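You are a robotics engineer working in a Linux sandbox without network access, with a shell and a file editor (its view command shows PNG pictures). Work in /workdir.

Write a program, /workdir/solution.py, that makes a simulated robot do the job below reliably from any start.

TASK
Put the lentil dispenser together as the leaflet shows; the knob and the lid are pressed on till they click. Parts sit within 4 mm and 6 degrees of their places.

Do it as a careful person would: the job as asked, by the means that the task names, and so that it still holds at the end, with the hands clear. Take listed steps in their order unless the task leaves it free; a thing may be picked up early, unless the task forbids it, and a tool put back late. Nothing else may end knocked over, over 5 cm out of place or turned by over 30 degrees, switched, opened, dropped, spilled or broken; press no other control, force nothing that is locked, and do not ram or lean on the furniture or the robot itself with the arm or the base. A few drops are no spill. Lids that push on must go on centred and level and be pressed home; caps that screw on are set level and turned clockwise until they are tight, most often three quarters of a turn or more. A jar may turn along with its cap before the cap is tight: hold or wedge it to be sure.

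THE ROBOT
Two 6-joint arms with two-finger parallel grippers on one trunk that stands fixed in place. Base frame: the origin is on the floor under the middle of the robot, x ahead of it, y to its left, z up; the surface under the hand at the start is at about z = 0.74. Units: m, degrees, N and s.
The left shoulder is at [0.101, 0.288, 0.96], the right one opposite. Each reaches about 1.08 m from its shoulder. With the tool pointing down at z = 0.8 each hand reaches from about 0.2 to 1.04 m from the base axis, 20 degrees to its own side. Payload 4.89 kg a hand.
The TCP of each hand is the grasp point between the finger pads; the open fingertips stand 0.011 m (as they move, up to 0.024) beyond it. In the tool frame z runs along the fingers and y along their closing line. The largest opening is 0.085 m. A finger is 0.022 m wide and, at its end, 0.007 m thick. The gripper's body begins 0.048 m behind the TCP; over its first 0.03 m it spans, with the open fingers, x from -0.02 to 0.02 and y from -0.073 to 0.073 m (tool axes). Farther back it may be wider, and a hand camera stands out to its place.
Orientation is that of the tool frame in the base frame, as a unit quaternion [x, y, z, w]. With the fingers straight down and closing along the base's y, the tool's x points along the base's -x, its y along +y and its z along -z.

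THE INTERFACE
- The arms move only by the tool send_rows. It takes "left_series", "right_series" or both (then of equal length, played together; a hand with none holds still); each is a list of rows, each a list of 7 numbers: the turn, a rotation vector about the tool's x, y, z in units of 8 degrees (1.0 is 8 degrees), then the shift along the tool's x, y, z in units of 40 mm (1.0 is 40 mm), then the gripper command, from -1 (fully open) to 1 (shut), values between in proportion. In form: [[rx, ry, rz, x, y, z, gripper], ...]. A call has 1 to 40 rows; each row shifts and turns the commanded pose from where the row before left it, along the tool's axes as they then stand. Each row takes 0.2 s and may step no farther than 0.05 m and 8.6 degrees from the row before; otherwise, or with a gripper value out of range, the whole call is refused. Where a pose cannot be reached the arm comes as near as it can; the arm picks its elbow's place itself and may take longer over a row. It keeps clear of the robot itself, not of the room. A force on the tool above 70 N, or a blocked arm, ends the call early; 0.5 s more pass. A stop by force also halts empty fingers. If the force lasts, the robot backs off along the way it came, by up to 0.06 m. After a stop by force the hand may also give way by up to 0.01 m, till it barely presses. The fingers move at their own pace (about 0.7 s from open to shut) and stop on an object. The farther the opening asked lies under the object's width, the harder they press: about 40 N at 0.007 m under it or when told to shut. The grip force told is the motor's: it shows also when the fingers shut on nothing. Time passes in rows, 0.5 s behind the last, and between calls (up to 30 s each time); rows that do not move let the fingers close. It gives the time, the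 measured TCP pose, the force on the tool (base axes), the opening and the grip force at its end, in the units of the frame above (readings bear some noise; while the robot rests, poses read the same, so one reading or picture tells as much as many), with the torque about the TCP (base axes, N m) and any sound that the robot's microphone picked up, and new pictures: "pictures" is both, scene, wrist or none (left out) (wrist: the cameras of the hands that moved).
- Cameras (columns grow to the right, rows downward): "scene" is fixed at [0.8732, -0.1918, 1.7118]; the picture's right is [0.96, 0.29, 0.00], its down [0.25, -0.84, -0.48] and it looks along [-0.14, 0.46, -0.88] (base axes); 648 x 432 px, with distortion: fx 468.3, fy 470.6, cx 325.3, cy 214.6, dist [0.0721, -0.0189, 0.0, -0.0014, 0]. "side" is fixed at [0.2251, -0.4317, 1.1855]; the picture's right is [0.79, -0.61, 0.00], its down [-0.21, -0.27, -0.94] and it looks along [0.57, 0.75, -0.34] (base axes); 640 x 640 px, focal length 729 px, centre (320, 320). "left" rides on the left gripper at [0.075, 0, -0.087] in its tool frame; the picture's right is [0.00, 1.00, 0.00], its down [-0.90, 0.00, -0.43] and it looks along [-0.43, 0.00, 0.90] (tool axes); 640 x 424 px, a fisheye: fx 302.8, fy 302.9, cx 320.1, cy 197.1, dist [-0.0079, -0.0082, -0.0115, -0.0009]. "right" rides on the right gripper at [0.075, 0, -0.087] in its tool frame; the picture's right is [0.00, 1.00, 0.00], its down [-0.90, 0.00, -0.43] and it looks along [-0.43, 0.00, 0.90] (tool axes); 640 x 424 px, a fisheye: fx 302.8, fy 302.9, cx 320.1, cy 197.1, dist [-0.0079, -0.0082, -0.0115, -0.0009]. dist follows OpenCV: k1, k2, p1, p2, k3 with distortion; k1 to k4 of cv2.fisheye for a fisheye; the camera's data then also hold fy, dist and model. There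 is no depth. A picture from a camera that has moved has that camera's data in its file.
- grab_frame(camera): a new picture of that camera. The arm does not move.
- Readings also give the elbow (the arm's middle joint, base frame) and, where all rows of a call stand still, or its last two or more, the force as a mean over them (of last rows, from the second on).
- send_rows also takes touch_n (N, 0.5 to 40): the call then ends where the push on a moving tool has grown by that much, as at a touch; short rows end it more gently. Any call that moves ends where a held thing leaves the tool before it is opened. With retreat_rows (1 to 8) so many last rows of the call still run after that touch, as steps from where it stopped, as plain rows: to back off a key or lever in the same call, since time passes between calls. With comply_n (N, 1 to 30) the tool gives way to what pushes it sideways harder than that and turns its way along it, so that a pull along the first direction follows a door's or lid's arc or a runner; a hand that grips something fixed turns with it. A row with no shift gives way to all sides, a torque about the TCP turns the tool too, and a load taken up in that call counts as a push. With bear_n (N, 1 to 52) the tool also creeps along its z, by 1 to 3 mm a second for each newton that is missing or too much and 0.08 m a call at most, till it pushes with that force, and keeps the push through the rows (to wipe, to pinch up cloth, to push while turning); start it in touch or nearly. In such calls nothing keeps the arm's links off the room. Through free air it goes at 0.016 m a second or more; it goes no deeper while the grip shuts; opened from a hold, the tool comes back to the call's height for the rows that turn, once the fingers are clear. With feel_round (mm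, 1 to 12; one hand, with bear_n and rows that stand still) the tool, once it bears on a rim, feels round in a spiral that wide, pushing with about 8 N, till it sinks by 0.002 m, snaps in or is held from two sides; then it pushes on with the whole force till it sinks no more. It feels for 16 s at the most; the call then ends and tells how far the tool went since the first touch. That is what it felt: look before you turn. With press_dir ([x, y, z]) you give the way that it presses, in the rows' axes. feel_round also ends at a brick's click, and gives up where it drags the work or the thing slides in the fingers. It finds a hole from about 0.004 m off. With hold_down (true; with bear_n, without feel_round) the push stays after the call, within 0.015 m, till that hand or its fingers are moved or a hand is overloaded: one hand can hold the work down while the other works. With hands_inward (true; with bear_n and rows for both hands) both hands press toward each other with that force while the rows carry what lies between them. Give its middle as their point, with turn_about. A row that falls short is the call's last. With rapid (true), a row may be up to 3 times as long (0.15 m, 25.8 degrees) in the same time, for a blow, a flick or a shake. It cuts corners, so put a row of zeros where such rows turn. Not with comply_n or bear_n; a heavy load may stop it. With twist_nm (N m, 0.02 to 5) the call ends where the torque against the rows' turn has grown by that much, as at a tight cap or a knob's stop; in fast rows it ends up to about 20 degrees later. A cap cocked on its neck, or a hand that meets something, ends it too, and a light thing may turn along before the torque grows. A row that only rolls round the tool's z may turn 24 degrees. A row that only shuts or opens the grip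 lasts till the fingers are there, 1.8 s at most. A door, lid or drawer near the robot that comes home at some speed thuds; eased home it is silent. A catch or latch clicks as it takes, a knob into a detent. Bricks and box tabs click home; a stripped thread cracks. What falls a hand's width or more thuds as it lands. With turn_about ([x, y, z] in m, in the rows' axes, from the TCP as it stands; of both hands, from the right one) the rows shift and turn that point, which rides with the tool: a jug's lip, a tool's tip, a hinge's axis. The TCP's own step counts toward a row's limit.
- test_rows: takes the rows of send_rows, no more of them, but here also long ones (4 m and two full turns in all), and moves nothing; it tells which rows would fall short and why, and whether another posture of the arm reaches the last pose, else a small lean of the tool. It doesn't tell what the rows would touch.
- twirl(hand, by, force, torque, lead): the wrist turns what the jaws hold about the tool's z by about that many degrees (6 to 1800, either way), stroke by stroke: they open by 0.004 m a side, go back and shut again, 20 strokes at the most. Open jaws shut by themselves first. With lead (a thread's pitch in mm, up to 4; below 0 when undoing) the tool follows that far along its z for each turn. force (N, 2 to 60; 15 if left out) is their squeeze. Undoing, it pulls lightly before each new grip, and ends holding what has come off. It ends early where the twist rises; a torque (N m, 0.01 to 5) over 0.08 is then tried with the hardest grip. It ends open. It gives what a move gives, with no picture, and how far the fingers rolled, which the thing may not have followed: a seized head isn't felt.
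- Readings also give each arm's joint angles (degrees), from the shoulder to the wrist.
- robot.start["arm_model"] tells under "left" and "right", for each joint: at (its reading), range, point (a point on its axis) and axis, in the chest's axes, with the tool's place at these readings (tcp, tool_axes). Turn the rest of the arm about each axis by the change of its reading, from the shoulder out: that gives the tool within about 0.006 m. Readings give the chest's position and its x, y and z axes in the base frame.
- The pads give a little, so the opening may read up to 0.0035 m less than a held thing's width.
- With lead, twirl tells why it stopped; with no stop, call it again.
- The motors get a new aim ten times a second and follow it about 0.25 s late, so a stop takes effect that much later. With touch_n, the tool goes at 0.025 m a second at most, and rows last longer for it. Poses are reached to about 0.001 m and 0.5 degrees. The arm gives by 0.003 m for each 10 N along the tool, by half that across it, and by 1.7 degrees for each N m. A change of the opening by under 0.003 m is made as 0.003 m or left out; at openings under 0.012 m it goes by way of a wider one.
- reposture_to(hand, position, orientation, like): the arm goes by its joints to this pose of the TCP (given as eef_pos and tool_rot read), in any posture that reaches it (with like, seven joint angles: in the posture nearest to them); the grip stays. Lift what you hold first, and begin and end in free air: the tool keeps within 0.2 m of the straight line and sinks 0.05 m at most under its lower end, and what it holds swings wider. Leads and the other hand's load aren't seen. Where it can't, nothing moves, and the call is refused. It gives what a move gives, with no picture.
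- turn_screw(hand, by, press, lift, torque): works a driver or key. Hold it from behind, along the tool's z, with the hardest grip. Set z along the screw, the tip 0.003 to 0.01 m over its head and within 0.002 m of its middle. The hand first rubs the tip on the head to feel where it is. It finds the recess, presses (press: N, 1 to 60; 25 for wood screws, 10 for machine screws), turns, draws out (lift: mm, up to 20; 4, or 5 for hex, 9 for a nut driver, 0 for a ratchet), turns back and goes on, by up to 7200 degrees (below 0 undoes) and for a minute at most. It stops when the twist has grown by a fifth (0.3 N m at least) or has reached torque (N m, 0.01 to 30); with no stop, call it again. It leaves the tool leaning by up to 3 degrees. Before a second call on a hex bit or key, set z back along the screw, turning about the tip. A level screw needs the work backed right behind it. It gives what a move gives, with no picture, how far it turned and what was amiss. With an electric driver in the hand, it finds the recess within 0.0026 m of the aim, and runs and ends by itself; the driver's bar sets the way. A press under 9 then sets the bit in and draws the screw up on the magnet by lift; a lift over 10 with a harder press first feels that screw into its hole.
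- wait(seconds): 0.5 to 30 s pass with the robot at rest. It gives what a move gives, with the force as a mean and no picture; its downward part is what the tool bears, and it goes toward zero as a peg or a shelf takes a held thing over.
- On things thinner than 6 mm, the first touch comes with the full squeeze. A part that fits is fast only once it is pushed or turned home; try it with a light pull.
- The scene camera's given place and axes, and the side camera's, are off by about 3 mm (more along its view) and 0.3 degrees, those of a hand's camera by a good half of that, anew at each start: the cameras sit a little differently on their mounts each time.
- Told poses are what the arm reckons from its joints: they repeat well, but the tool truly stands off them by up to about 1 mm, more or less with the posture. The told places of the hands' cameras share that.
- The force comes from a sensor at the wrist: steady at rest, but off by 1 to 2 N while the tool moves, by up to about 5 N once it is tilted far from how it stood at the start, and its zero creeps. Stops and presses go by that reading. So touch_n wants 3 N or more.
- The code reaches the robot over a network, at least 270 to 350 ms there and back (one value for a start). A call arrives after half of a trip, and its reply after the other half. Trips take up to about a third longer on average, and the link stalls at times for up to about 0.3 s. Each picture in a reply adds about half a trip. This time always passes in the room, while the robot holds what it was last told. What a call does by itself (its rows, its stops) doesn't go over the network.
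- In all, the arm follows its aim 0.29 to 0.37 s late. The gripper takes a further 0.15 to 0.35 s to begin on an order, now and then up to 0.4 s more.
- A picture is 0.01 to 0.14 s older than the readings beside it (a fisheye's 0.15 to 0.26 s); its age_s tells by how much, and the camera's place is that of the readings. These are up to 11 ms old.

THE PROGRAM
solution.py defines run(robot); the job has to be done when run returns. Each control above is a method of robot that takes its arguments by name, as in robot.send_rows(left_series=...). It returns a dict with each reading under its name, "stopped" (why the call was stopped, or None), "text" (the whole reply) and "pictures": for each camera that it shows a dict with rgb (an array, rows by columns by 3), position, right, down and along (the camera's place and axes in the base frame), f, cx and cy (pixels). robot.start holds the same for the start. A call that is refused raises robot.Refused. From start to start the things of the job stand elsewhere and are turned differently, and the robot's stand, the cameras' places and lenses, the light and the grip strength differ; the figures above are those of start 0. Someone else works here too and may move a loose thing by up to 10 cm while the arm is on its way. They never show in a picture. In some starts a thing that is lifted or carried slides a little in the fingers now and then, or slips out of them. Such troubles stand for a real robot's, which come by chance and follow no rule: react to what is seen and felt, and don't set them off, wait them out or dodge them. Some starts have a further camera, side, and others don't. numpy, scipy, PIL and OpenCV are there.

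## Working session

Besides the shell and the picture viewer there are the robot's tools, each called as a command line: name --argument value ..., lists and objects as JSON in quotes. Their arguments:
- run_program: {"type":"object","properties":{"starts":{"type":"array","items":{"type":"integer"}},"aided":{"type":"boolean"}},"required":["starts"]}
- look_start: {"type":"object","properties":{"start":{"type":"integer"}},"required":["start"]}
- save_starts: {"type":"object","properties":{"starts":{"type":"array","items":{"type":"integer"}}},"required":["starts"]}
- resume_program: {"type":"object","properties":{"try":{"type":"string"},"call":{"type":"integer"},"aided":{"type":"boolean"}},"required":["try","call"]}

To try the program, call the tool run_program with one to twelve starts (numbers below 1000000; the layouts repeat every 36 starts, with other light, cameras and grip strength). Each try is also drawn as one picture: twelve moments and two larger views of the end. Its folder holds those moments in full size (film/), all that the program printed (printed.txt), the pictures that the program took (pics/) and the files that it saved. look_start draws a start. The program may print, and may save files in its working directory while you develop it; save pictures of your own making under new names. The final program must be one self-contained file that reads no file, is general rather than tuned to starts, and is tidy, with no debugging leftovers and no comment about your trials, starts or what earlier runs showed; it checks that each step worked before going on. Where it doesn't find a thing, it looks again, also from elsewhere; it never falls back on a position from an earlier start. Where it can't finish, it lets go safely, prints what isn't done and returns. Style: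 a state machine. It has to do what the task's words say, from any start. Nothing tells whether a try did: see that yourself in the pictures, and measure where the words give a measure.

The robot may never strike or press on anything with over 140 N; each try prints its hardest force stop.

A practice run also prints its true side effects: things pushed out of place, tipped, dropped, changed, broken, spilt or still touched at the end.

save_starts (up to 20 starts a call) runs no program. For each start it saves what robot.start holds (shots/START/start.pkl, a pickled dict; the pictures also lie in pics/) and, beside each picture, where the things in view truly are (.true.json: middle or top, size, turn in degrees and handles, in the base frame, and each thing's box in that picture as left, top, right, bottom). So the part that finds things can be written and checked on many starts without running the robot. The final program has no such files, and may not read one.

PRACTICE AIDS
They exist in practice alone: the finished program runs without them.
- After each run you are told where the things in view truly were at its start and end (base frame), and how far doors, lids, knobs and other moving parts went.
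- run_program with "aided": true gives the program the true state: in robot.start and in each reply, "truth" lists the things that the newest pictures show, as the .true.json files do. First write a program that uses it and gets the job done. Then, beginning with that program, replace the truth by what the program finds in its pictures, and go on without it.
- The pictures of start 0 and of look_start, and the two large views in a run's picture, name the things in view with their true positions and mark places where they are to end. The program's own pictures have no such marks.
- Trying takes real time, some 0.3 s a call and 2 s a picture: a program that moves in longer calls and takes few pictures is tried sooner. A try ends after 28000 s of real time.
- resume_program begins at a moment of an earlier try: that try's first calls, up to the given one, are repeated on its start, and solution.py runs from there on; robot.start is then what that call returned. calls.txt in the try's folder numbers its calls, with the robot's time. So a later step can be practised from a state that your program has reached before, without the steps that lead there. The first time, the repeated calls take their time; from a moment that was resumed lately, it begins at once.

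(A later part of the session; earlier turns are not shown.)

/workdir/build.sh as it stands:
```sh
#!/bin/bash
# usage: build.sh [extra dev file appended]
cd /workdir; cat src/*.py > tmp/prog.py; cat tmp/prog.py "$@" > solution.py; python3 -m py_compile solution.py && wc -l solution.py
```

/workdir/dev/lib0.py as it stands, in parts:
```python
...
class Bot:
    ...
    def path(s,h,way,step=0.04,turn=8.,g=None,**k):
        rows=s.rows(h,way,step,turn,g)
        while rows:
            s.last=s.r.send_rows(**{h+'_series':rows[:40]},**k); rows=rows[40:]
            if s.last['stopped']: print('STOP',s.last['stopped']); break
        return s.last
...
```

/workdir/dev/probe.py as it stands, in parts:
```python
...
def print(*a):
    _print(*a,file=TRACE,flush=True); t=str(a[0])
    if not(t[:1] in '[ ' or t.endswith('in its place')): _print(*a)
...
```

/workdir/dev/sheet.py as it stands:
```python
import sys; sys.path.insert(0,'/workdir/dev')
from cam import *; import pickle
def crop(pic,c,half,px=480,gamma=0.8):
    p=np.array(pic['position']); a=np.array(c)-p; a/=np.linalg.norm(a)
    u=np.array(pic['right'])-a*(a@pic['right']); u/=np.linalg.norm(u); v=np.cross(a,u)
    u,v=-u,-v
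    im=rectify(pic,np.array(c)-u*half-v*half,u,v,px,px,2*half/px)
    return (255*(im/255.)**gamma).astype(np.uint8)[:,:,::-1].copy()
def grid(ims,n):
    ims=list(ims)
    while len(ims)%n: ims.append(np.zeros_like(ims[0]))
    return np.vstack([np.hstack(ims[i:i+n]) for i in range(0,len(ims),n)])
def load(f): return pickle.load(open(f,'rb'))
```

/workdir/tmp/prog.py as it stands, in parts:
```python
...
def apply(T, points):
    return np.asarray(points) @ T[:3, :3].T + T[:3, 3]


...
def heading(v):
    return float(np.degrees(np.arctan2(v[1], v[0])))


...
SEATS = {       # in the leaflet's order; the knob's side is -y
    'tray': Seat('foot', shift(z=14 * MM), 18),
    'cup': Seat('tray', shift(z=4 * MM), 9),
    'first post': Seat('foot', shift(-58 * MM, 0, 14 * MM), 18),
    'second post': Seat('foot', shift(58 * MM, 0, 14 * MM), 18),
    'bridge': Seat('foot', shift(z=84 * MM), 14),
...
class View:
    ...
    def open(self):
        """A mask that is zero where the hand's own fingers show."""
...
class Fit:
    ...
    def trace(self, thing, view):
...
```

```bash
cd /workdir && cat dev/sheet2.py tmp/t11.py; cat src/b_shapes.py | sed -n 150,393p
```

```text
"""sheet2.py RUN:N[:part] ...  -> tmp/v.png: zooms of logged looks with the fitted edges"""
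import sys; sys.path[:0]=['/workdir/dev']
from data import *
ims=[]; cache={}
for a in sys.argv[1:]:
    run,n,*name=a.split(':'); L=cache.get(run) or cache.setdefault(run,logged('runs/'+run))
    e=min(L,key=lambda e:abs(e['n']-int(n))); v=e['view']; name=name[0] if name else e['name']
    P={k:p for k,p in e['poses'].items()}; P.update({k:p for k,p in e.get('after',{}).items() if p is not None})
    things={k:Thing(k,SHAPES[k.split()[-1]],p) for k,p in P.items() if p is not None}
    sel=[things[k] for k in e['seated']] if name=='all' else [things[name]]
    f=Fit(sel,LOOSE,[v],[t for t in things.values() if t not in sel])
    c=np.mean([t.centre for t in sel],0); half=1.25*max(t.shape.mesh.radius for t in sel); px=426
    u=v.project(c); s=px/(2*half*v.picture['f']/norm(c-v.camera[:3,3]))
    im=zoom(v,c,half,px,.6)
    for tr in f.traces:
        off,plain,Pp,_=f.measure(tr,2); uv=(v.project(Pp)-u)*s+px/2
        for q,o,p,t in zip(uv,off,plain,tr.trust):
            if t>0: cv2.circle(im,(int(q[0]*8),int(q[1]*8)),9,(0,255,0) if p*np.exp(-.5*(o/1.1)**4)>.5 else (0,0,255),-1,cv2.LINE_AA,3)
    cv2.putText(im,f"{a[4:]} {e['state']} {f.score():.2f}",(3,14),0,.5,(0,255,255)); ims.append(im)
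while len(ims)%3: ims.append(0*ims[0])
cv2.imwrite('/workdir/tmp/v.png',np.vstack([np.hstack(ims[i:i+3]) for i in range(0,len(ims),3)]))
import sys; sys.path[:0]=['/workdir/dev']
from data import *
ims=[]
for run in sys.argv[1:]:
    L=logged('runs/'+run)
    for e in L:
        if e['state']=='aim' and e['name']=='knob' and len(ims)<12:
            v=e['view']; th=Thing('knob',SHAPES['knob'],v.tool@e['in_hand'])
            im=zoom(v,th.centre,.05,320,.5); cv2.putText(im,f"{run[4:]} {e['n']}",(3,14),0,.5,(0,255,255)); ims.append(im)
while len(ims)%4: ims.append(0*ims[0])
cv2.imwrite('tmp/v.png',np.vstack([np.hstack(ims[i:i+4]) for i in range(0,len(ims),4)]))
    return block(2 * radius, 2 * radius, low, high, radius)


def pair(blocks):
    return blocks + blocks.at(turn(Z, 180))


def spins(count):
    return np.array([turn(Z, 360 * k / count) for k in range(count)])


def flip(height):
    """Turning a part end for end about this height."""
    return shift(z=2 * height * MM) @ turn(X, 180)


@dataclass
class Pinch:
    """A way to hold a part: the point between the pads, their line, and how far the tips reach past it."""
    point: tuple
    line: np.ndarray
    width: float
    depths: tuple
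    cost: float = 0.0


@dataclass(eq=False)
class Shape:
    mesh: Mesh
    blocks: Blocks
    tone: str
    ups: tuple = (Z,)           # the directions in the part that can point up when it rests
    turns: np.ndarray = field(default_factory=lambda: spins(1))     # the motions that leave it looking the same
    pinches: tuple = ()
    doubles: tuple = ()         # the motions that leave it looking nearly the same

    @cached_property
    def points(self):
        return self.blocks.surface(8 * MM)

    def resting(self, up):
        """Its pose on the plane z = 0 with this direction up, its middle over the origin."""
        T = align(up, Z)
        x, y, _ = apply(T, self.mesh.centre)
        return shift(-x, -y, -apply(T, self.mesh.corners)[:, 2].min()) @ T


def foot_shape():
    skins = [solid(rect(152, 116, 0, 14), rect(152, 116, 13.5, 14))]
    for side in (1, -1):
        skins.append(solid(*squares((22, 13.5), (22, 32), (14.6, 32), (10.8, 29.3), (10.8, 14), x=58 * side)))
        skins.append(solid(rect(60, 2.5, 13.5, y=43.7 * side), rect(60, 2.5, 17.5, y=43.7 * side)))
    blocks = block(152, 116, 0, 14, 14) + pair(block(22, 22, 14, 32, x=58) + block(60, 2.5, 14, 17.5, y=43.7))
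    return Shape(Mesh(skins), blocks, 'pale', (Z,), spins(2), (Pinch((58, 0, 26), X, 22, (10,)),))


def tray_shape():
    dish = solid(rect(91, 78.6, 0, 6), rect(92, 80, 13, 6), rect(86, 74, 13, 3), rect(85, 73, 4, 3))
    ring = tube(*circles((28.5, 4), (28.5, 6.6), (27.8, 6.6), (26, 4)))
    return Shape(Mesh([dish, ring]), block(92, 80, 0, 13, 6), 'dark', (Z, -Z), spins(2),
                 (Pinch((0, 0, 9), Y, 80, (4,)), Pinch((0, 0, 9), Y, 80, (1.5,), 4.0)))


def cup_shape():
    mesh = Mesh([solid(*circles((23.4, 0), (27, 42), (25, 42), (21.6, 2)))])
    return Shape(mesh, drum(25.2, 0, 21) + drum(27, 21, 42), 'steel', (Z, -Z, X - 0.086 * Z), spins(24),
                 (Pinch((0, 0, 36), Y, 54, (12, 6)), Pinch((0, 0, 24), Y, 52, (10,), 2.0)), (flip(21),))


def post_shape():
    mesh = Mesh([solid(*squares((7.6, 0), (10, 1.2), (10, 82.8), (7.6, 84)))])
    turns = np.vstack([spins(4), spins(4) @ flip(42)])
    return Shape(mesh, block(10, 10, 0, 84), 'steel', (Z, X), turns,
                 (Pinch((0, 0, 68), Y, 10, (12,)), Pinch((0, 0, 58), Y, 10, (3, -1.5), 1.0)))


def bridge_shape():
    def outline(z):
        return doubled([(x, y, z) for x, y in ((31.6, -31.6), (31.6, -12.6), (70, -12.6),
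                                               (70, 12.6), (31.6, 12.6), (31.6, 31.6))])

    def window(width, z):
        return doubled([(width / 2, y, z) for y in (-width / 2, -12, -11, 11, 12, width / 2)])

    skins = [tube(outline(14), outline(20), window(48, 20), window(45.2, 18.5), window(45.2, 14))]
    for side in (1, -1):
        skins.append(solid(*squares((10.8, 13.9), (10.8, 2.7), (14.6, 0), (22, 0), (22, 14), x=58 * side)))
    blocks = block(63.3, 63.3, 14, 20) + block(140, 25.2, 14, 20) + pair(block(22, 22, 0, 14, x=58))
    return Shape(Mesh(skins), blocks, 'pale', (Z, -Z, Y + 0.9 * Z), spins(2),
                 (Pinch((0, 0, 17), Y, 63.3, (12, 8, 4)), Pinch((0, 30, 17), X, 63.3, (7, 3, 0), 1.5),
                  Pinch((50, 0, 17), Y, 25.2, (8, 4), 1.5)))


def housing_shape():
    def wall(width, z=None):
        slotted = ((-width / 2, 62), (-7.35, 62), (-4.42, 57), (-4.4, 34.8),
                   (4.4, 34.8), (4.42, 57), (7.35, 62), (width / 2, 62))
        return doubled([(x, -width / 2, top if z is None else z) for x, top in slotted])

    mesh = Mesh([tube(wall(40, 0), wall(44.6, 2.5), wall(44.6, 12), wall(56, 12), wall(56),
                      wall(50), wall(50, 14), wall(38, 14), wall(38, 0))])
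    return Shape(mesh, block(44.6, 44.6, 0, 12) + block(56, 56, 12, 62), 'steel', (Z, -Z, X, Y), spins(2),
                 (Pinch((0, 0, 48), X, 56, (12,)), Pinch((0, 0, 48), Y, 56, (12,), 0.3),
                  Pinch((0, 0, 34), X, 56, (4, -8), 1.0), Pinch((0, 0, 34), Y, 56, (4, -8), 1.3)), (turn(Z, 90),))


def wheel_shape():
    def star(z):
        paddle = np.array([(6.7, -1.15, z), (20.8, -1.15, z), (20.8, 1.15, z), (6.7, 1.15, z)])
        return np.vstack([apply(T, paddle) for T in spins(6)])

    axle = circles((3, -38), (4, -37), (4, 23), (7.3, 23), (7.3, 25.8), (4, 25.8), (4, 37), (3, 38), count=16)
    return Shape(Mesh([solid(star(-29.1), star(16.6)), solid(*axle)]), drum(19, -29, 17) + drum(4, -38, 38),
                 'red', (Y,), spins(6), (Pinch((0, 0, 0), Z, 76, (13, 9)),), (flip(-6.25),))


def knob_shape():
    mesh = Mesh([solid(*circles((4.2, 14), (4.2, 2), (5.5, 0), (13.4, 0), (13.4, 19.2), (12.6, 20), count=24))])
    return Shape(mesh, drum(14, 0, 20), 'dark', (Z, -Z, X), spins(24),
                 (Pinch((0, 0, 15), Y, 27.5, (5, 2)), Pinch((0, 0, 5), Y, 27.5, (5, 2), 1.0)), (flip(10),))


def canister_shape():
    base = tube(rect(67.5, 67.5, 0, 6), rect(67.5, 67.5, 8, 6), rect(76.6, 76.6, 8, 13), rect(76.6, 76.6, 10.4, 13),
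                *(rect(width, width, z, 0.01) for width, z in ((47.4, 10.4), (47.4, 8), (57, 8), (61, 0))))
    walls = [rect(76, 76, 10.4, 12.5), rect(76, 76, 76, 12.5), rect(72, 72, 76, 10.5), rect(72, 72, 10.4, 10.5)]
    return Shape(Mesh([base], [walls]), block(67.5, 67.5, 0, 8, 6) + block(76, 76, 8, 76, 12), 'clear',
                 (Z, -Z, X), spins(4), (Pinch((0, 0, 62), Y, 76, (10,)), Pinch((0, 0, 40), Y, 76, (-12,), 1.0)))


def lid_shape():
    plate = solid(rect(67, 67, 0, 6), rect(71, 71, 2, 7), rect(71, 71, 6, 7), rect(77, 77, 6, 9), rect(77, 77, 9, 9))
    handle = solid(*circles((12, 9), (12, 26), (11, 27), count=24))
    return Shape(Mesh([plate, handle]), block(71, 71, 0, 6, 7) + block(77, 77, 6, 9, 9) + drum(12, 9, 27), 'dark',
                 (Z, -Z), spins(4), tuple(Pinch((0, 0, 21), T[:3, 1], 24, (8, 4)) for T in spins(16)[:4]))


def board_shape():
    skins, blocks = [solid(rect(300, 770, -16, 7), rect(300, 770, 0, 7))], block(300, 770, -16, 0)
    for place in HOLDERS:
        x, y, _ = place[:3, 3] / MM
        levels = (21.6, 0), (21.6, 20.6), (14.4, 20.6), (10.8, 18), (10.8, 1)
        skins.append(solid(*(rect(width, width, z, x=x, y=y) for width, z in levels)))
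        blocks += block(22, 22, 0, 21, x=x, y=y)
    return Shape(Mesh(skins), blocks, 'wood')


def leaflet_shape():
    """The sheet on its easel, from the middle of its lower edge."""
    sheet = [apply(SHEET_LEAN, ring) for ring in solid(rect(2, 420, 0, x=1), rect(2, 420, 302, x=1))]
    return Shape(Mesh([sheet]), block(30, 420, 0, 305, x=13).at(SHEET_LEAN) + block(170, 420, 0, 20, x=85), 'pale')


def pads_shape():
    """The finger pads of the open gripper, in the tool frame: rubber on a grey backing."""
    def outline(y):
        return apply(turn(X, 90), np.vstack([rect(21, 37, y, 4.1, y=-7.7)[:10], rect(21, 37, y, y=-7.5)[2:]]))

    layers = [solid(outline(inner), outline(outer)) for inner, outer in ((42.8, 44.2), (44.21, 49.8))]
    return Shape(Mesh([[apply(T, ring) for ring in layer] for T in spins(2) for layer in layers]), None, 'steel')


SHEET_LEAN = turn(Y, 28.5)
HOLDERS = [shift(-75 * MM, y * MM) for y in (135, 195)]     # where the board has sockets for the loose posts
BOARD, LEAFLET, PADS = board_shape(), leaflet_shape(), pads_shape()
SHAPES = dict(foot=foot_shape(), tray=tray_shape(), cup=cup_shape(), post=post_shape(), bridge=bridge_shape(),
              housing=housing_shape(), wheel=wheel_shape(), knob=knob_shape(), canister=canister_shape(),
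              lid=lid_shape())


@dataclass
class Seat:
    """Where a part belongs: on which part, how it lies there, and the way that it goes in."""
    carrier: str
    place: np.ndarray           # its pose in the carrier's frame
    travel: float               # how far it sinks in, in mm
    way: tuple = (0, 0, -1)     # in the carrier's frame
    clicks: bool = False


SEATS = {       # in the leaflet's order; the knob's side is -y
    'tray': Seat('foot', shift(z=14 * MM), 18),
    'cup': Seat('tray', shift(z=4 * MM), 9),
    'first post': Seat('foot', shift(-58 * MM, 0, 14 * MM), 18),
    'second post': Seat('foot', shift(58 * MM, 0, 14 * MM), 18),
    'bridge': Seat('foot', shift(z=84 * MM), 14),
    'housing': Seat('bridge', shift(z=8 * MM), 12),
    'wheel': Seat('housing', shift(0, -6.2 * MM, 39 * MM) @ turn(X, 90), 44),
    'knob': Seat('housing', shift(0, -30.5 * MM, 39 * MM) @ turn(X, 90), 14, (0, 1, 0), clicks=True),
    'canister': Seat('housing', shift(z=54 * MM), 8),
    'lid': Seat('canister', shift(z=70 * MM), 6, clicks=True),
}

HEAD = ('bridge', 'housing', 'wheel', 'knob', 'canister', 'lid')       # what the posts bear
STRAIGHT, SLUMPED = (0, 0), (-3.5, -10.5)       # leans of posts and head; slumped, all play in the sockets is used up
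LEANS = (STRAIGHT, SLUMPED, (-3, -3), (0, -6.5), (3.5, 3.5))            # in which they can come to rest


def leaning(posts, head):
    """The head's motion in the foot's frame when, by the play in the sockets, the posts and it lean back so far."""
    return shift(z=14 * MM) @ turn(X, -posts) @ shift(z=84 * MM) @ turn(X, posts - head) @ shift(z=-98 * MM)


OPEN = 85 * MM


def finger_swing(gap):
    """The angle of the parallel links that carry a finger."""
    return np.degrees(np.arcsin((gap / MM / 2 - 5) / 57.15))


def tip_reach(gap):
    """How far the fingertips stand beyond the TCP: they swing forward as they close."""
    return (57.15 * np.cos(np.radians(finger_swing(gap))) - 32.1) * MM


@dataclass
class Gripper:
    """The hand at one opening, in the tool frame: as blocks, as balls that line it, and as its camera sees it."""
    blocks: Blocks
    points: np.ndarray
    radii: np.ndarray
    mesh: Mesh


@lru_cache(maxsize=None)
def gripper(gap_mm):
    h, e, swing = gap_mm / 2, tip_reach(gap_mm * MM) / MM, turn(X, -finger_swing(gap_mm * MM))
    pads = pair(block(22, 38, h, h + 7.5, 4, y=e - 19).at(turn(X, 90)))
    links = pair(block(16, 13, e - 50, e - 18, y=h + 8.5) + block(26, 28, e - 60, e - 42, y=h + 17)
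                 + block(39, 13, -6, 63).at(shift(0, 12.7 * MM, -79 * MM) @ swing)
                 + block(28, 13, -12, 63).at(shift(0, 30.6 * MM, -86 * MM) @ swing))
    palm = block(40, 76, -95, -55) + drum(38, -142, -65) + pair(block(28, 36, -100, -70, y=55))
    camera = block(46, 44, -124, -76, x=81) + block(30, 30, -142, -110, x=50) + block(30, 30, -155, -125, x=-50)
    balls = ((pads.surface(4 * MM), 0), (links.grown(-2 * MM).surface(8 * MM), 2.5 * MM),
             ((palm + camera).grown(-5 * MM).surface(12 * MM), 7 * MM),
             (np.outer(np.arange(-300, -150, 20) * MM, Z), 48 * MM))
    return Gripper(pads + links + palm + camera + drum(45, -300, -142), np.vstack([points for points, _ in balls]),
                   np.concatenate([np.full(len(points), radius) for points, radius in balls]),
                   (pads + links + palm).mesh())


def gripper_at(gap):
    return gripper(int(round(gap / MM)))
```

```bash
cd /workdir && cat dev/snap.py; cat > tmp/t12.py <<'E'
import sys,glob,pickle,re; sys.path[:0]=['/workdir/dev']
from data import *
from snap import *
for run in sorted(glob.glob('runs/02[89]*')+glob.glob('runs/03*')):
    try: D=pickle.load(open(run+'/log.pkl','rb'))
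    except Exception: continue
    L=D['log']; 
    ins=[s for s in D['snaps'] if s['state']=='insert' and s['move']['name']=='knob' and s['move']['final']]
    tr=[l for l in open(run+'/trace.txt') if 'press' in l and 'h0.0' in l]
    for s,t in list(zip(ins,tr))[:2]:
        e=max((e for e in L if e['n']<=s['n']),key=lambda e:e['n'])
        T={t['name']:t for t in e['truth']}
        if 'paddle wheel' not in T or 'turning knob' not in T: continue
        k,w,h=T['turning knob'],T['paddle wheel'],T['wheel housing']
        P={n:p['pose'] for n,p in s['parts'].items()}
        H=P['housing']; R=H[:3,:3]
        seat=H@SEATS['knob'].place
        corr=apply(seat,[0,0,.01])-apply(P['knob'],[0,0,.01])
        kc=np.array(k['centre'])+corr
        d=(kc-np.array(w['centre']))@R*1e3; dh=(np.array(w['centre'])-np.array(h['centre']))@R*1e3
        hy=heading(H[:3,0]); f=lambda a:(a-hy+45)%90-45
        print(run[5:],'knob-wheel',d.round(1),'wheel-hous',dh.round(1),'yaws k,w,h %.1f %.1f %.1f'%(f(k['yaw']),f(w['yaw']),f(h['yaw'])),'tilt',k['tilt'],w['tilt'],h['tilt'],'|',t.split()[1],t.split()[3],'!' in t)
print(k)
E
python3 tmp/t12.py
```

```text
import sys; sys.path[:0]=['/workdir/dev']
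from data import *
def restore(run,n=None,state=None):
    d=load(f'/workdir/runs/{run}/log.pkl'); r=Rb(); r.start=d['start']; r.Refused=KeyError
    S=[s for s in d['snaps'] if (n is None or s['n']==n) and (state is None or s['state']==state)]; s=S[-1]
    j=Job(r); j.world=w=World(s['board']); j.planner=Planner(w,j.left,j.right); w.leaflet.pose=s['leaflet']; w.leaflet_doubt=s['doubt']; w.cloths=Blocks(*s['cloths']); w.sway=s['sway']
    for k,v in s['parts'].items(): vars(w.parts[k]).update(v)
    for k,v in s['arms'].items(): vars(getattr(j,k)).update(v); getattr(j,k).tool=v['aim']
    vars(j).update(s['job']); m=s['move']
    if m: j.move=Move(**dict(m,arm=getattr(j,m['arm']),grasp=m['grasp'] and Grasp(**m['grasp']),pick=m['pick'] and Hold(**m['pick']),put=m['put'] and Hold(**m['put'])))
    return j,d
028_start15 knob-wheel [  0.2 -33.3  -0.4] wheel-hous [ 0.7 -7.1  7.9] yaws k,w,h 0.5 0.5 0.5 tilt 90 90 0 | -1.1:2/1h0.0 -1.9:6/1h1.9 True
028_start17 knob-wheel [  0.3 -36.5  -0. ] wheel-hous [ 0.7 -5.1  8. ] yaws k,w,h -0.3 0.7 0.7 tilt 88 90 0 | -2.6:1/0h0.0 -3.3:7/1h1.7 True
028_start26 knob-wheel [  0.7 -36.6  -0.7] wheel-hous [-0.9 -6.   8. ] yaws k,w,h 28.3 1.3 1.3 tilt 84 90 0 | 9.2:-0/1h0.0 6.7:1/1h0.4 True
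029_start100 knob-wheel [  0.  -32.9  -0.1] wheel-hous [ 0.4 -6.4  8. ] yaws k,w,h 0.3 0.3 1.3 tilt 90 90 0 | 2.3:0/1h0.0 0.7:5/1h1.6 True
029_start76 knob-wheel [  0.7 -35.2  -0. ] wheel-hous [-0.5 -6.   8. ] yaws k,w,h 0.4 0.4 0.4 tilt 90 90 0 | -1.9:1/0h0.0 -2.5:5/0h1.8 True
029_start80 knob-wheel [ -0.5 -35.    0.5] wheel-hous [ 0.3 -5.1  8. ] yaws k,w,h 4.6 0.6 1.6 tilt 90 90 0 | 11.5:1/0h0.0 10.2:5/1h1.2 True
029_start92 knob-wheel [  1.  -35.   -1.2] wheel-hous [-0.1 -6.1  8. ] yaws k,w,h 0.4 0.4 0.4 tilt 90 90 0 | 9.2:0/1h0.0 6.8:0/0h0.1 True
029_start93 knob-wheel [  1.3 -32.9  -0.7] wheel-hous [-0.1 -6.4  8. ] yaws k,w,h 0.3 1.3 0.3 tilt 90 90 0 | -0.4:1/1h0.0 -1.7:7/1h1.9 True
030_start107 knob-wheel [  0.5 -33.7   0.5] wheel-hous [ 0.5 -6.7  8. ] yaws k,w,h 0.2 1.2 1.2 tilt 89 90 0 | 0.2:1/0h0.0 -1.3:5/0h1.4 True
030_start110 knob-wheel [ -1.1 -34.6  -0.9] wheel-hous [ 0.  -7.1  8. ] yaws k,w,h -1.0 2.0 2.0 tilt 89 90 0 | 1.3:0/0h0.0 0.4:5/0h1.4 True
030_start111 knob-wheel [ -1.3 -36.5  -0.3] wheel-hous [ 0.1 -5.1  8. ] yaws k,w,h 0.5 0.5 0.5 tilt 90 90 0 | 11.8:0/1h0.0 11.0:6/2h1.1 False
030_start111 knob-wheel [ -1.3 -37.    0.2] wheel-hous [ 0.3 -4.1  8. ] yaws k,w,h 0.3 0.3 0.3 tilt 90 90 0 | 10.6:0/1h0.0 9.2:5/2h1.8 True
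030_start113 knob-wheel [  1.1 -36.    2.3] wheel-hous [-0.6 -6.   8. ] yaws k,w,h 1.3 1.3 1.3 tilt 90 90 0 | 9.0:0/1h0.0 8.4:5/0h1.5 True
030_start114 knob-wheel [ -0.1 -37.2  -1.1] wheel-hous [ 0.3 -5.4  8. ] yaws k,w,h 1.1 1.1 1.1 tilt 90 90 0 | 7.6:-1/1h0.0 5.9:3/1h1.0 True
030_start115 knob-wheel [  0.2 -33.2   0.3] wheel-hous [ 0.  -7.1  8. ] yaws k,w,h 0.9 0.9 0.9 tilt 90 90 0 | 1.6:1/0h0.0 1.0:5/0h1.6 True
030_start118 knob-wheel [  0.7 -38.6  -0.5] wheel-hous [ 0.9 -6.2  8. ] yaws k,w,h 0.1 0.1 0.1 tilt 90 90 0 | 7.0:0/1h0.0 6.2:7/1h0.8 False
030_start118 knob-wheel [  0.8 -58.7  -1.5] wheel-hous [ 0.5 -3.1  9. ] yaws k,w,h 6.4 -0.6 0.4 tilt 84 82 8 | -3.2:0/1h0.0 -6.2:-1/1h0.0 False
030_start119 knob-wheel [ -0.5 -32.6   0.1] wheel-hous [ 0.5 -6.   8. ] yaws k,w,h 0.1 -0.9 -0.9 tilt 90 90 0 | 2.3:2/3h0.0 1.4:5/0h1.8 True
030_start120 knob-wheel [ -0.6 -36.   -0.1] wheel-hous [ 0.2 -6.1  8. ] yaws k,w,h -0.2 1.8 1.8 tilt 90 90 0 | 8.8:2/0h0.0 8.4:7/1h1.9 False
030_start120 knob-wheel [ -1.3 -55.4  -0.5] wheel-hous [ 0.  -5.1  8. ] yaws k,w,h 7.6 2.6 2.6 tilt 93 90 0 | -3.6:1/0h0.0 -6.1:0/1h0.2 False
{'name': 'turning knob', 'centre': [0.786, 0.237, 0.887], 'size': [0.028, 0.028, 0.02], 'yaw': 176.0, 'tilt': 93, 'foot_top_z': [0.868, 0.906]}
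```

```bash
cd /workdir; for r in 030_start110 030_start119 030_start115 029_start80 028_start26; do echo == $r; grep -E "stand_up|inspect|hold_handle|aim .* lid\[" runs/$r/trace.txt | sed -e 's/\] \([a-z_]*\) [0-9 ]* lid/] \1 lid/' -e 's/slip\[[^]]*\]//' -e 's/cani\[.* t[0-9]* //' | cut -c1-170; done; echo; for r in runs/028* runs/029* runs/030*; do echo $r $(grep -E "inspect" $r/trace.txt | tail -1 | sed -e 's/.* sway/sway/'); done
```

```text
== 030_start110
[406 t808] aim lid[-0.7 -1.3 -2.9] y-79 t11  (-3.5, -10.5) sway[-5.6 10.5] true br-5t11 ca-22t11
[425 t849] stand_up lid[ 0.5 -1.3 -2.4] y-80 t1 (0, 0) sway[0.0 0.0] true br0t1 ca-2t1 li-3t1
[429 t860] inspect lid[ 0.3 -0.9 -0.5] y-80 t11 (-3.5, -10.5) sway[-5.8 10.6] true br-5t11 ca-23t11 li-32t11 cpu17
[435 t896] hold_handle lid[28.3  4.6 -0.1] y-80 t11 (0, 0) sway[0.0 0.0] true br-5t11 ca-22t11 li-31t11
[443 t916] stand_up lid[ 0.4 -0.3 -2.4] y-80 t1 (0, 0) sway[0.0 0.0] true br0t1 ca-2t1 li-3t1
[447 t928] inspect lid[-0.5 -0.1 -0.5] y-80 t11 (-3.5, -10.5) sway[-5.5 10.6] true br-4t11 ca-23t11 li-31t11 cpu16
[453 t963] hold_handle lid[27.5  4.9  0.1] y-80 t11 (0, 0) sway[0.0 0.0] true br-4t11 ca-23t11 li-31t11
[461 t984] stand_up lid[-0.  -0.5 -2.5] y-80 t1 (0, 0) sway[0.0 0.0] true br-0t1 ca-2t1 li-2t1
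[465 t995] inspect lid[-1.2 -0.9 -0.4] y-80 t3 (0, 0) sway[-2.2 2.4] true br-1t3 ca-6t3 li-8t3 cpu16
[471 t1029] hold_handle lid[ 7.4  0.9 -2.8] y-80 t3 (0, 0) sway[0.0 0.0] true br-1t3 ca-6t3 li-8t3
[479 t1049] stand_up lid[-0.9 -0.5 -2.6] y-80 t0 (0, 0) sway[0.0 0.0] true br1t0 ca-0t0 li-1t0
[483 t1061] inspect lid[-0.9 -1.1 -0.7] y-80 t11 (-3.5, -10.5) sway[-5.4 10.6] true br-4t11 ca-22t11 li-30t11 cpu17
[489 t1096] hold_handle lid[27.2  4.6  0.1] y-80 t11 (0, 0) sway[0.0 0.0] true br-4t11 ca-22t11 li-30t11
[497 t1116] stand_up lid[ 0.  -0.5 -3.4] y-80 t2 (0, 0) sway[0.0 0.0] true br1t2 ca-2t2 li-2t2
[501 t1128] inspect lid[-0.8 -0.6 -0.7] y-80 t11 (-3.5, -10.5) sway[-5.0 10.6] true br-4t11 ca-22t11 li-30t11 cpu17
[507 t1163] hold_handle lid[27.2  4.5  0. ] y-80 t11 (0, 0) sway[0.0 0.0] true br-4t11 ca-22t11 li-30t11
[515 t1183] stand_up lid[-0.4 -1.3 -2.4] y-80 t2 (0, 0) sway[0.0 0.0] true br1t2 ca-2t2 li-2t2
[519 t1194] inspect lid[-1.  -1.5 -0.7] y-80 t11 (-3.5, -10.5) sway[-5.0 10.6] true br-4t11 ca-22t11 li-30t11 cpu16
[525 t1229] hold_handle lid[26.9  3.9 -0.3] y-80 t11 (0, 0) sway[0.0 0.0] true br-4t11 ca-22t11 li-30t11
[533 t1250] stand_up lid[-0.1 -0.4 -2.6] y-80 t1 (0, 0) sway[0.0 0.0] true br0t1 ca-2t1 li-2t1
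[537 t1261] inspect lid[-1.2 -0.4 -0.4] y-80 t11 (-3.5, -10.5) sway[-4.8 10.6] true br-4t11 ca-22t11 li-30t11 cpu16
[546 t1301] hold_handle lid[26.8  4.9  0.2] y-80 t11 (0, 0) sway[0.0 0.0] true br-4t11 ca-22t11 li-30t11
[554 t1320] stand_up lid[-0.1 -1.2 -2.5] y-80 t1 (0, 0) sway[0.0 0.0] true br-1t1 ca-2t1 li-2t1
[558 t1332] inspect lid[-1.6 -2.   3. ] y-80 t1 (0, 0) sway[1.1 -0.1] true br1t1 ca1t1 li1t1 cpu16
== 030_start119
[365 t758] aim lid[ 0.8  1.1 -1.2] y84 t10  (-3.5, -10.5) sway[-4.1 10.5] true br-4t10 ca-20t10
[384 t799] stand_up lid[ 0.6  0.5 -1.2] y85 t0 (0, 0) sway[0.0 0.0] true br-0t0 ca0t0 li-0t0
[388 t809] inspect lid[ 0.9  1.2 -0.1] y85 t2 (0, 0) sway[-1.2 2.7] true br-2t2 ca-6t2 li-8t2 cpu17
[395 t844] hold_handle lid[ 2.2  9.3 -1.7] y85 t2 (0, 0) sway[0.0 0.0] true br-2t2 ca-6t2 li-8t2
[403 t865] stand_up lid[ 1.1  0.4 -0.7] y85 t0 (0, 0) sway[0.0 0.0] true br-1t0 ca-0t0 li1t0
[407 t874] inspect lid[0.9 1.  0. ] y85 t2 (0, 0) sway[0.0 2.0] true br-1t2 ca-4t2 li-5t2 cpu18
[413 t908] hold_handle lid[ 1.6  5.2 -1.1] y85 t2 (0, 0) sway[0.0 0.0] true br-1t2 ca-4t2 li-5t2
[421 t930] stand_up lid[ 0.9  0.5 -0.8] y84 t0 (0, 0) sway[0.0 0.0] true br1t0 ca0t0 li-0t0
[425 t939] inspect lid[ 0.4  0.3 -0.2] y85 t0 (0, 0) sway[1.2 0.6] true br1t0 ca1t0 li0t0 cpu17
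== 030_start115
[379 t817] aim lid[-0.7 -1.  -1.1] y-80 t10  (-3.5, -10.5) sway[-5.4 10.5] true br-5t11 ca-23t11
[401 t866] stand_up lid[ 0.  -0.2 -0.4] y-80 t0 (0, 0) sway[0.0 0.0] true br0t0 ca-1t0 li-2t0
[405 t878] inspect lid[ 0.4 -0.6  0.8] y-80 t11 (-3.5, -10.5) sway[-6.3 10.7] true br-5t11 ca-23t11 li-32t11 cpu16
[414 t919] hold_handle lid[28.7  4.4  1.6] y-80 t11 (0, 0) sway[0.0 0.0] true br-4t11 ca-23t11 li-32t11
[422 t940] stand_up lid[ 0.4  0.6 -0.1] y-80 t1 (0, 0) sway[0.0 0.0] true br1t1 ca-3t1 li-3t1
[426 t951] inspect lid[-1.2 -0.6  0. ] y-80 t1 (0, 0) sway[-0.4 0.7] true br-0t1 ca-1t1 li-2t1 cpu16
== 029_start80
[382 t702] inspect 42 31 36 46 31 29 44 52 sway[-5.8 11.5] true br-6t11 cpu8
[539 t963] aim lid[ 1.1 -1.  -0.8] y-81 t11  sway[-5.2 11.2] true br-5t11 ca-23t11
[560 t1005] stand_up lid[1.3 0.8 1.5] y-80 t1 sway[0.0 0.0] true br3t1 ca0t1 li-1t1
[564 t1016] inspect lid[ 0.2 -0.2  1. ] y-80 t11 sway[-6.9 11.5] true br-5t11 ca-24t11 li-32t11 cpu9
[572 t1046] hold_handle lid[31.8  5.6  2.8] y-80 t11 sway[0.0 0.0] true br-5t11 ca-24t11 li-32t11
[580 t1065] stand_up lid[ 0.5 -0.6 -0.9] y-80 t1 sway[0.0 0.0] true br-0t1 ca-1t1 li0t1
[584 t1076] inspect lid[ 0.3 -0.6  1.3] y-80 t0 sway[-0.7 0.5] true br1t0 ca-0t0 li-1t0 cpu10
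== 028_start26
[357 t684] aim lid[ 0.2 -1.3 -1.7] y-80 t3  sway[-1.9 1.4] true br-2t2 ca-5t2 cpu4
[378 t726] stand_up lid[ 0.7 -0.1 -2. ] y-80 t1 sway[0.0 0.0] true br1t1 ca-0t1 li-1t1
[382 t737] inspect lid[ 0.3 -1.5 -1.3] y-80 t11 sway[-5.0 10.8] true br-5t11 ca-21t11 li-30t11 cpu9
[390 t768] hold_handle lid[28.5  4.7 -0.6] y-80 t11 sway[0.0 0.0] true br-5t11 ca-21t11 li-30t11
[398 t788] stand_up lid[-0.3 -1.2 -2.1] y-80 t0 sway[0.0 0.0] true br-1t0 ca-0t0 li-0t0
[402 t800] inspect lid[-0.4 -1.3 -1.5] y-80 t0 sway[0.6 0.4] true br1t0 ca1t0 li0t0 cpu9

runs/028_start15 sway[-0.6 -0.2] true br-1t0 ca-0t0 li-1t0 cpu10
runs/028_start17 sway[0.2 0.2] true br-0t0 ca-0t0 li-1t0 cpu10
runs/028_start26 sway[0.6 0.4] true br1t0 ca1t0 li0t0 cpu9
runs/029_start100 sway[-0.4 -0.3] true br0t0 ca-0t0 li0t0 cpu9
runs/029_start107
runs/029_start76 sway[0.7 0.8] true br1t0 ca1t0 li1t0 cpu9
runs/029_start80 sway[-0.7 0.5] true br1t0 ca-0t0 li-1t0 cpu10
runs/029_start92 sway[0.8 0.6] true br0t0 ca0t0 li0t0 cpu9
runs/029_start93 sway[0.1 0.4] true br0t0 ca-0t0 li-0t0 cpu9
runs/030_start107 sway[-0.5 0.3] true br-1t1 ca-1t1 li-1t1 cpu17
runs/030_start110 sway[1.1 -0.1] true br1t1 ca1t1 li1t1 cpu16
runs/030_start111 sway[0.6 0.3] true br-0t0 ca0t0 li0t0 cpu17
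runs/030_start113 sway[-0.1 0.8] true br-0t1 ca-1t1 li-2t1 cpu17
runs/030_start114 sway[-0.1 0.0] true br-0t0 ca-0t0 li-1t0 cpu16
runs/030_start115 sway[-0.4 0.7] true br-0t1 ca-1t1 li-2t1 cpu16
runs/030_start118 sway[-0.4 0.1] true br0t1 ca-2t1 li-2t1 cpu14
runs/030_start119 sway[1.2 0.6] true br1t0 ca1t0 li0t0 cpu17
runs/030_start120
```

```bash
cd /workdir && sed -n 95,345p src/f_plan.py
```

```text
    def __init__(self, arm, thing, obstacles, entry=30 * MM * Z, best_lean=0.0, closing=None):
        self.arm, self.thing, self.obstacles, self.entry, self.best_lean = arm, thing, obstacles, entry, best_lean
        self.upstanding = Blocks(obstacles.frames[2:], obstacles.sizes[2:])
        self.grasps, self.holds = grasps(thing.shape), {}
        self.tools = thing.pose @ thing.shape.turns @ np.array([grasp.tool for grasp in self.grasps])[:, None]
        postures = [arm.posture(T) for T in (self.tools, self.tools @ shift(z=-BACK_OFF), pose(entry) @ self.tools)]
        slack = np.min([posture.slack for posture in postures], axis=0).reshape(self.tools.shape[:2])
        lean = np.degrees(np.arccos(np.clip(-self.tools[..., 2, 2], -1, 1)))
        askew = np.degrees(np.abs(self.tools[..., 2, 1]))
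        costs = (((lean - best_lean) / 20) ** 2 + (askew / 15) ** 2 + (postures[0].roll.reshape(lean.shape) / 150) ** 4
                 + np.clip(1 - slack / 0.025, 0, 1))
        for T in arm.mishaps:
            offset = np.abs(self.tools - T)
            costs += 2.5 * ((offset[..., :3, 3].max(-1) < 0.012) & (offset[..., :3, :3].max((-1, -2)) < 0.15))
        lined_up = closing is None or np.abs(self.tools[..., :3, 1] @ closing) > 0.99
        self.costs = np.where((slack > 6 * MM) & lined_up, costs, np.inf)

    def hold(self, index):
        """The best hold with that grasp, or None."""
        if index not in self.holds:
            best = None
            for k in np.argsort(self.costs[index]):
                if self.costs[index, k] >= (best.cost if best else np.inf):
                    break
                fit = self.opening(self.grasps[index], self.tools[index, k])
                if fit and (best is None or self.costs[index, k] + fit[0] < best.cost):
                    best = Hold(self.costs[index, k] + fit[0], self.thing.shape.turns[k], self.tools[index, k], fit[1])
            self.holds[index] = best
        return self.holds[index]

    def hardship(self, easy=4.0, hopeless=12.0):
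        """By how much its best hold costs more than an easy one."""
        bounds, best = self.costs.min(1) + [grasp.cost for grasp in self.grasps], hopeless
        for index in np.argsort(bounds):
            if best <= max(easy, bounds[index]):
                break
            hold = self.hold(index)
            best = min(best, hold.cost) if hold else best
        return max(0.0, best - easy)

    def opening(self, grasp, tool):
        """A cost for how tight it gets round the hand, and the best opening for it; None if there is no room."""
        shut = [tool, moved(tool, self.entry / 2), moved(tool, self.entry)]
        if any(clearance(self.arm, T, grasp.width, self.obstacles) < 1.2 * MM for T in shut):
            return None
        options = []
        for rank, opening in enumerate(grasp.openings):
            way = [tool @ shift(z=-back) for back in (0, 0.015, 0.04, BACK_OFF)]
            if all(clearance(self.arm, T, opening, self.obstacles) > 1.2 * MM for T in way):
                room = min(clearance(self.arm, T, opening, self.upstanding) for T in way)
                options.append((0.4 * rank + 3 * max(0.0, 1 - room / (8 * MM)), opening))
                if room > 8 * MM:
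                    break
        return min(options, default=None)


@dataclass
class Move:
    """Taking a part from one place to another."""
    arm: Arm
    name: str
    grasp: Grasp
    pick: Hold
    put: Hold
    goal: np.ndarray
    cost: float
    final: bool = False         # whether the goal is the part's place in the dispenser


def transfer(start, end, final=False):
    """The best move between two stations of one arm, or None."""
    bounds = start.costs.min(1) + end.costs.min(1) + [grasp.cost for grasp in start.grasps]
    best = None
    for index in np.argsort(bounds):
        if bounds[index] >= (best.cost - 0.5 if best else np.inf):
            break
        pick = start.hold(index)
        put = pick and end.hold(index)
        if put:
            cost = start.grasps[index].cost + pick.cost + put.cost
            if best is None or cost < best.cost:
                best = Move(start.arm, start.thing.name, start.grasps[index], pick, put, end.thing.pose, cost, final)
    return best


def cheapest(moves):
    return min(filter(None, moves), key=lambda move: move.cost, default=None)


def viewpoint(arm, target, reach, yaw, obstacles):
    """A clear tool pose, turned about so, from which the camera sees the target from that far; or None."""
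    options = product((0, 20, -20, 40, -40, 60, -60, 90, -90), (0, 12, 24, 36, 48))
    for more, lean in sorted(options, key=lambda option: abs(option[0]) + 1.2 * option[1]):
        T = tool_pose((0, 0, 0), yaw + more, lean)
        T = moved(T, target - apply(T @ CAMERA @ turn(X, 8), Z * reach))
        if arm.posture(T).slack[0] > 5 * MM and clearance(arm, T, OPEN, obstacles) > 0.02:
            return T
    return None


@dataclass
class Steadying:
    """How the left hand holds a seated part from above: the TCP's height on it, the yaws that it may have, the gaps."""
    name: str
    height: float
    yaws: tuple
    width: float
    opening: float

    def tool(self, arm, place):
        poses = [place @ tool_pose((0, 0, self.height), yaw) for yaw in self.yaws]
        return poses[0] if abs(arm.posture(poses[0]).roll[0]) < 160 else poses[1]


BY_HOUSING = Steadying('housing', 43 * MM, (-90, 90), 56 * MM, OPEN)
BY_HANDLE = Steadying('lid', 13 * MM + tip_reach(24 * MM), (0, 180), 24 * MM, 54 * MM)


def hand_blocks(tool, gap):
    return gripper_at(gap).blocks.at(tool)


class Planner:
    def __init__(self, world, left, right):
        self.world, self.left, self.right = world, left, right

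    def seat_station(self, thing, carrier, obstacles):
        """The station at a part's seat on a carrier in this pose."""
        seat = SEATS[thing.name]
        entry = -carrier[:3, :3] @ seat.way * (seat.travel * MM + HOVER)
        seated = thing.at(carrier @ seat.place)
        if thing.name == 'knob':
            obstacles += hand_blocks(BY_HOUSING.tool(self.left, carrier), BY_HOUSING.width).grown(4 * MM)
            return Station(self.right, seated, obstacles, entry, best_lean=60)
        return Station(self.left, seated, obstacles, entry, closing=carrier[:3, 1] if thing.name == 'lid' else None)

    def next_move(self, thing):
        """The move that brings a part nearer to its place; where other parts are in the way, one of theirs."""
        plan = self.foot_move if thing.name == 'foot' else self.part_move
        move = plan(thing)
        loose = [other for other in self.world.known([thing]) if not other.seated]
        for other in sorted(loose, key=lambda other: norm(other.centre - thing.centre))[:4] if move is None else ():
            where, other.pose = other.pose, None
            freed = plan(thing)
            other.pose = where
            if freed:
                kept_free = drum(110, 0, 20).at(pose(thing.centre)) + drum(110, 0, 20).at(pose(freed.goal[:3, 3]))
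                move = self.to_spot(other, other.shape.ups[0], self.world.obstacles([other]), kept_free)
            if move:
                break
        return move

    def part_move(self, thing):
        """The move to a part's seat, or else to a free spot from where the way is easier."""
        obstacles = self.world.obstacles([thing])
        seat = self.seat_station(thing, self.world.parts[SEATS[thing.name].carrier].pose, obstacles)
        direct = transfer(Station(seat.arm, thing, obstacles, best_lean=seat.best_lean / 2), seat, final=True)
        if direct and direct.cost < 4:
            return direct
        move = self.to_spot(thing, thing.shape.ups[0], obstacles, onward=seat)
        if direct and not (move and move.cost < direct.cost):
            return direct
        if move or is_upright(thing):
            return move
        sides = product((seat, None), sorted(thing.shape.ups[1:], key=lambda up: -up[2]))
        return next(filter(None, (self.to_spot(thing, up, obstacles, onward=onward) for onward, up in sides)), None)

    def to_spot(self, thing, up, obstacles, kept_free=Blocks([], []), onward=None):
        """The best move to a free spot, to lie with that side up; its cost is mostly that of going onward."""
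        starts, moves = [Station(arm, thing, obstacles) for arm in (self.left, self.right)], []
        for spot in self.free_spots(thing, up, obstacles + kept_free):
            ends = {start.arm: Station(start.arm, spot, obstacles) for start in starts}
            move = cheapest(transfer(start, ends[start.arm]) for start in starts)
            if move and onward:
                second = transfer(ends[onward.arm], onward)
                move.cost = 0.3 * move.cost + 1 + second.cost if second else np.inf
            if move and move.cost < np.inf:
                moves.append(move)
            if len(moves) >= 6:
                break
        return cheapest(moves)

    def free_spots(self, thing, up, obstacles):
        """A part laid, turned various ways, on the roomiest spots of the board that both arms reach well."""
        board, rest = self.world.board.pose, thing.shape.resting(up)
        radius = norm(apply(rest, thing.shape.mesh.corners)[:, :2]).max()
        xs, ys = (np.arange(radius + 0.02 - half, half - radius - 0.02, 0.01) for half in BOARD_SIZE / 2)
        points = apply(board, np.array(list(product(xs, ys, [0.01]))))
        room = obstacles.gaps(points, slice(2, None)).min(0) - radius
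        far = np.maximum(*(norm((points - arm.base)[:, :2]) for arm in (self.left, self.right)))
        merit = np.where(room > 0.01, np.minimum(room, 0.09) - 0.3 * np.maximum(far - 0.85, 0), -np.inf)
        turns = rest @ thing.shape.turns @ inverse(rest)
        for _ in range(6):
            point = points[merit.argmax()]
            if merit.max() == -np.inf:
                return
            merit[norm(points - point) < 0.06] = -np.inf
            for yaw in range(0, 360 // sum(turns[:, 2, 2] > 0.999), 45):
                yield thing.at(shift(*point[:2], BOARD_Z) @ turn(Z, yaw) @ rest)

    def foot_move(self, foot):
        """The move to the nearest pose of the foot in which the hands can do all steps; if it stays, without grasp."""
        obstacles = self.world.obstacles([foot])
        start = Station(self.left, foot, obstacles)
        steps = 0.02 * np.arange(-8, 9)
        options = sorted(product(steps, steps, range(-90, 90, 10)),
                         key=lambda option: np.hypot(option[0], option[1]) / 0.05 + abs(option[2]) / 30)

        def moves():
            for x, y, yaw in options:
                place = self.facing(moved(foot.pose @ turn(Z, yaw), (x, y, 0)))
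                if self.within_reach(place) and x == y == yaw == 0:
                    yield Move(self.left, foot.name, None, None, None, place, 0.0, True)
                elif self.within_reach(place) and self.fits(foot.at(place), obstacles):
                    yield transfer(start, Station(self.left, foot.at(place), obstacles), final=True)

        tried = []
        for move in islice(filter(None, moves()), 25):
            tried.append((self.hardship(move.goal), move))
            if tried[-1][0] == 0:
                break
        return min(tried, key=lambda trial: trial[0], default=(0, None))[1]

    def facing(self, foot):
        """The foot's pose, told so that the knob's side is the one toward the right arm."""
        return foot if foot[:3, 1] @ (foot[:3, 3] - self.right.base) > 0 else foot @ turn(Z, 180)

    def within_reach(self, place):
        knob = place @ tool_pose((0, -0.03, 0.131), 90, 60)
        lids = [place @ shift(z=0.286), place @ leaning(0, 5) @ shift(z=0.216)]
        return (self.right.posture(knob).slack[0] > 0.018
                and self.left.posture([BY_HANDLE.tool(self.left, lid) for lid in lids]).slack.min() > 0.01)

    def fits(self, foot, obstacles):
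        points = apply(foot.pose, foot.shape.points)
        return self.world.overhang(points).max() < -5 * MM and obstacles.gaps(points, slice(2, None)).min() > 10 * MM

    def hardship(self, place):
        """How awkward it is, with the foot there, to take the parts near it and to put all parts in; 0 if easy."""
        parts = {name: thing.at(thing.pose) for name, thing in self.world.parts.items()}
        parts['foot'].pose, total = place, 0.0
        for name, seat in SEATS.items():
            thing, carrier = parts[name], parts[seat.carrier].pose
            others = [other.blocks for other in parts.values() if other is not thing and other.pose is not None]
            obstacles = sum(others, self.world.furniture())
            station = self.seat_station(thing, carrier, obstacles)
            total += 3 * station.hardship()
            if thing.pose is not None and distance(thing.pose, place) < 0.2:
                total += min(Station(arm, thing, obstacles).hardship() for arm in {station.arm, self.left})
            thing.pose = carrier @ seat.place
        return total
```

```bash
cd /workdir && cat runs/02[689]*/trace.txt runs/030*/trace.txt | grep "\] grasp" | sed -e 's/.*grasp [0-9]* \([a-z]*\).* w\([0-9.]*\).*/\1 \2/' | awk '{s[$1]+=$2;n[$1]++;q[$1]+=$2*$2} END{for(k in s) printf "%s %.2f sd %.2f n %d\n",k,s[k]/n[k],sqrt(q[k]/n[k]-(s[k]/n[k])^2),n[k]}'; cat dev/resume.py; cat tmp/x4.py; python3 -c "import mujoco; print(mujoco.__version__)"; nproc
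```

```text
seco 0.94 sd 0.40 n 25
brid 1.42 sd 0.38 n 26
firs 0.98 sd 0.39 n 22
1.3 0.00 sd 0.00 n 1
lid 0.83 sd 0.45 n 21
whee 1.15 sd 0.65 n 20
foot 13.25 sd 0.45 n 19
hous 0.91 sd 0.46 n 30
cani 1.36 sd 0.49 n 22
knob 0.64 sd 0.35 n 31
cup 1.22 sd 0.47 n 27
3.1 0.00 sd 0.00 n 1
tray 1.67 sd 2.80 n 21
"""resume.py RUN [N [STATE [extra.py]]]: lists the snapshots, or builds solution.py to go on from the snapshot at call N"""
import sys,pickle,base64,os
def build(snap,extra=''):
    open('/workdir/tmp/resume_tail.py','w').write(f"import base64\nRESUME=pickle.loads(base64.b64decode({base64.b64encode(pickle.dumps(snap))!r}))\n")
    os.system(f'/workdir/build.sh dev/probe.py tmp/resume_tail.py {extra}')
if __name__=='__main__':
    S=pickle.load(open(f'/workdir/runs/{sys.argv[1]}/log.pkl','rb'))['snaps']
    if len(sys.argv)<3: print(' '.join(f"{s['n']}:{s['state']}"+(f"({s['move']['name']})" if s['state']=='approach' else '') for s in S))
    else: build([s for s in S if s['n']==int(sys.argv[2]) and (len(sys.argv)<4 or s['state']==sys.argv[3])][0],' '.join(sys.argv[4:]))
def run(robot):
    L,R=Arm(robot,'left'),Arm(robot,'right'); L.opening=R.opening=0
    L.set_gap(.045); F=show(robot,'right holds'); T=L.tool@turn(Z,90); L.follow(glide(L.aim,T)); L.reach(T); L.set_gap(0)
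    R.set_gap(.05); R.follow(glide(R.aim,R.aim@shift(z=-.09),.02)); show(robot,'left holds'); home=L.tool; print(L.steady_force(),home[:3,1]@F[:3,1])
    for a,b in ((0,0),(.7,.7),(1.4,1.4),(2,2),(3,3),(3.5,3.5),(0,2),(3,0),(3,-3)):
        G=F@shift(z=.014)@turn(X,-a)@shift(z=.084)@turn(X,a-b)@shift(z=-.098)@inverse(F)@home
        L.reach(G); L.feel(-3*MM*Z,3); show(robot,f'{a},{b} held')
        L.set_gap(.038); robot.wait(seconds=1.5); show(robot,'     free'); L.set_gap(0)
3.10.0
2
```

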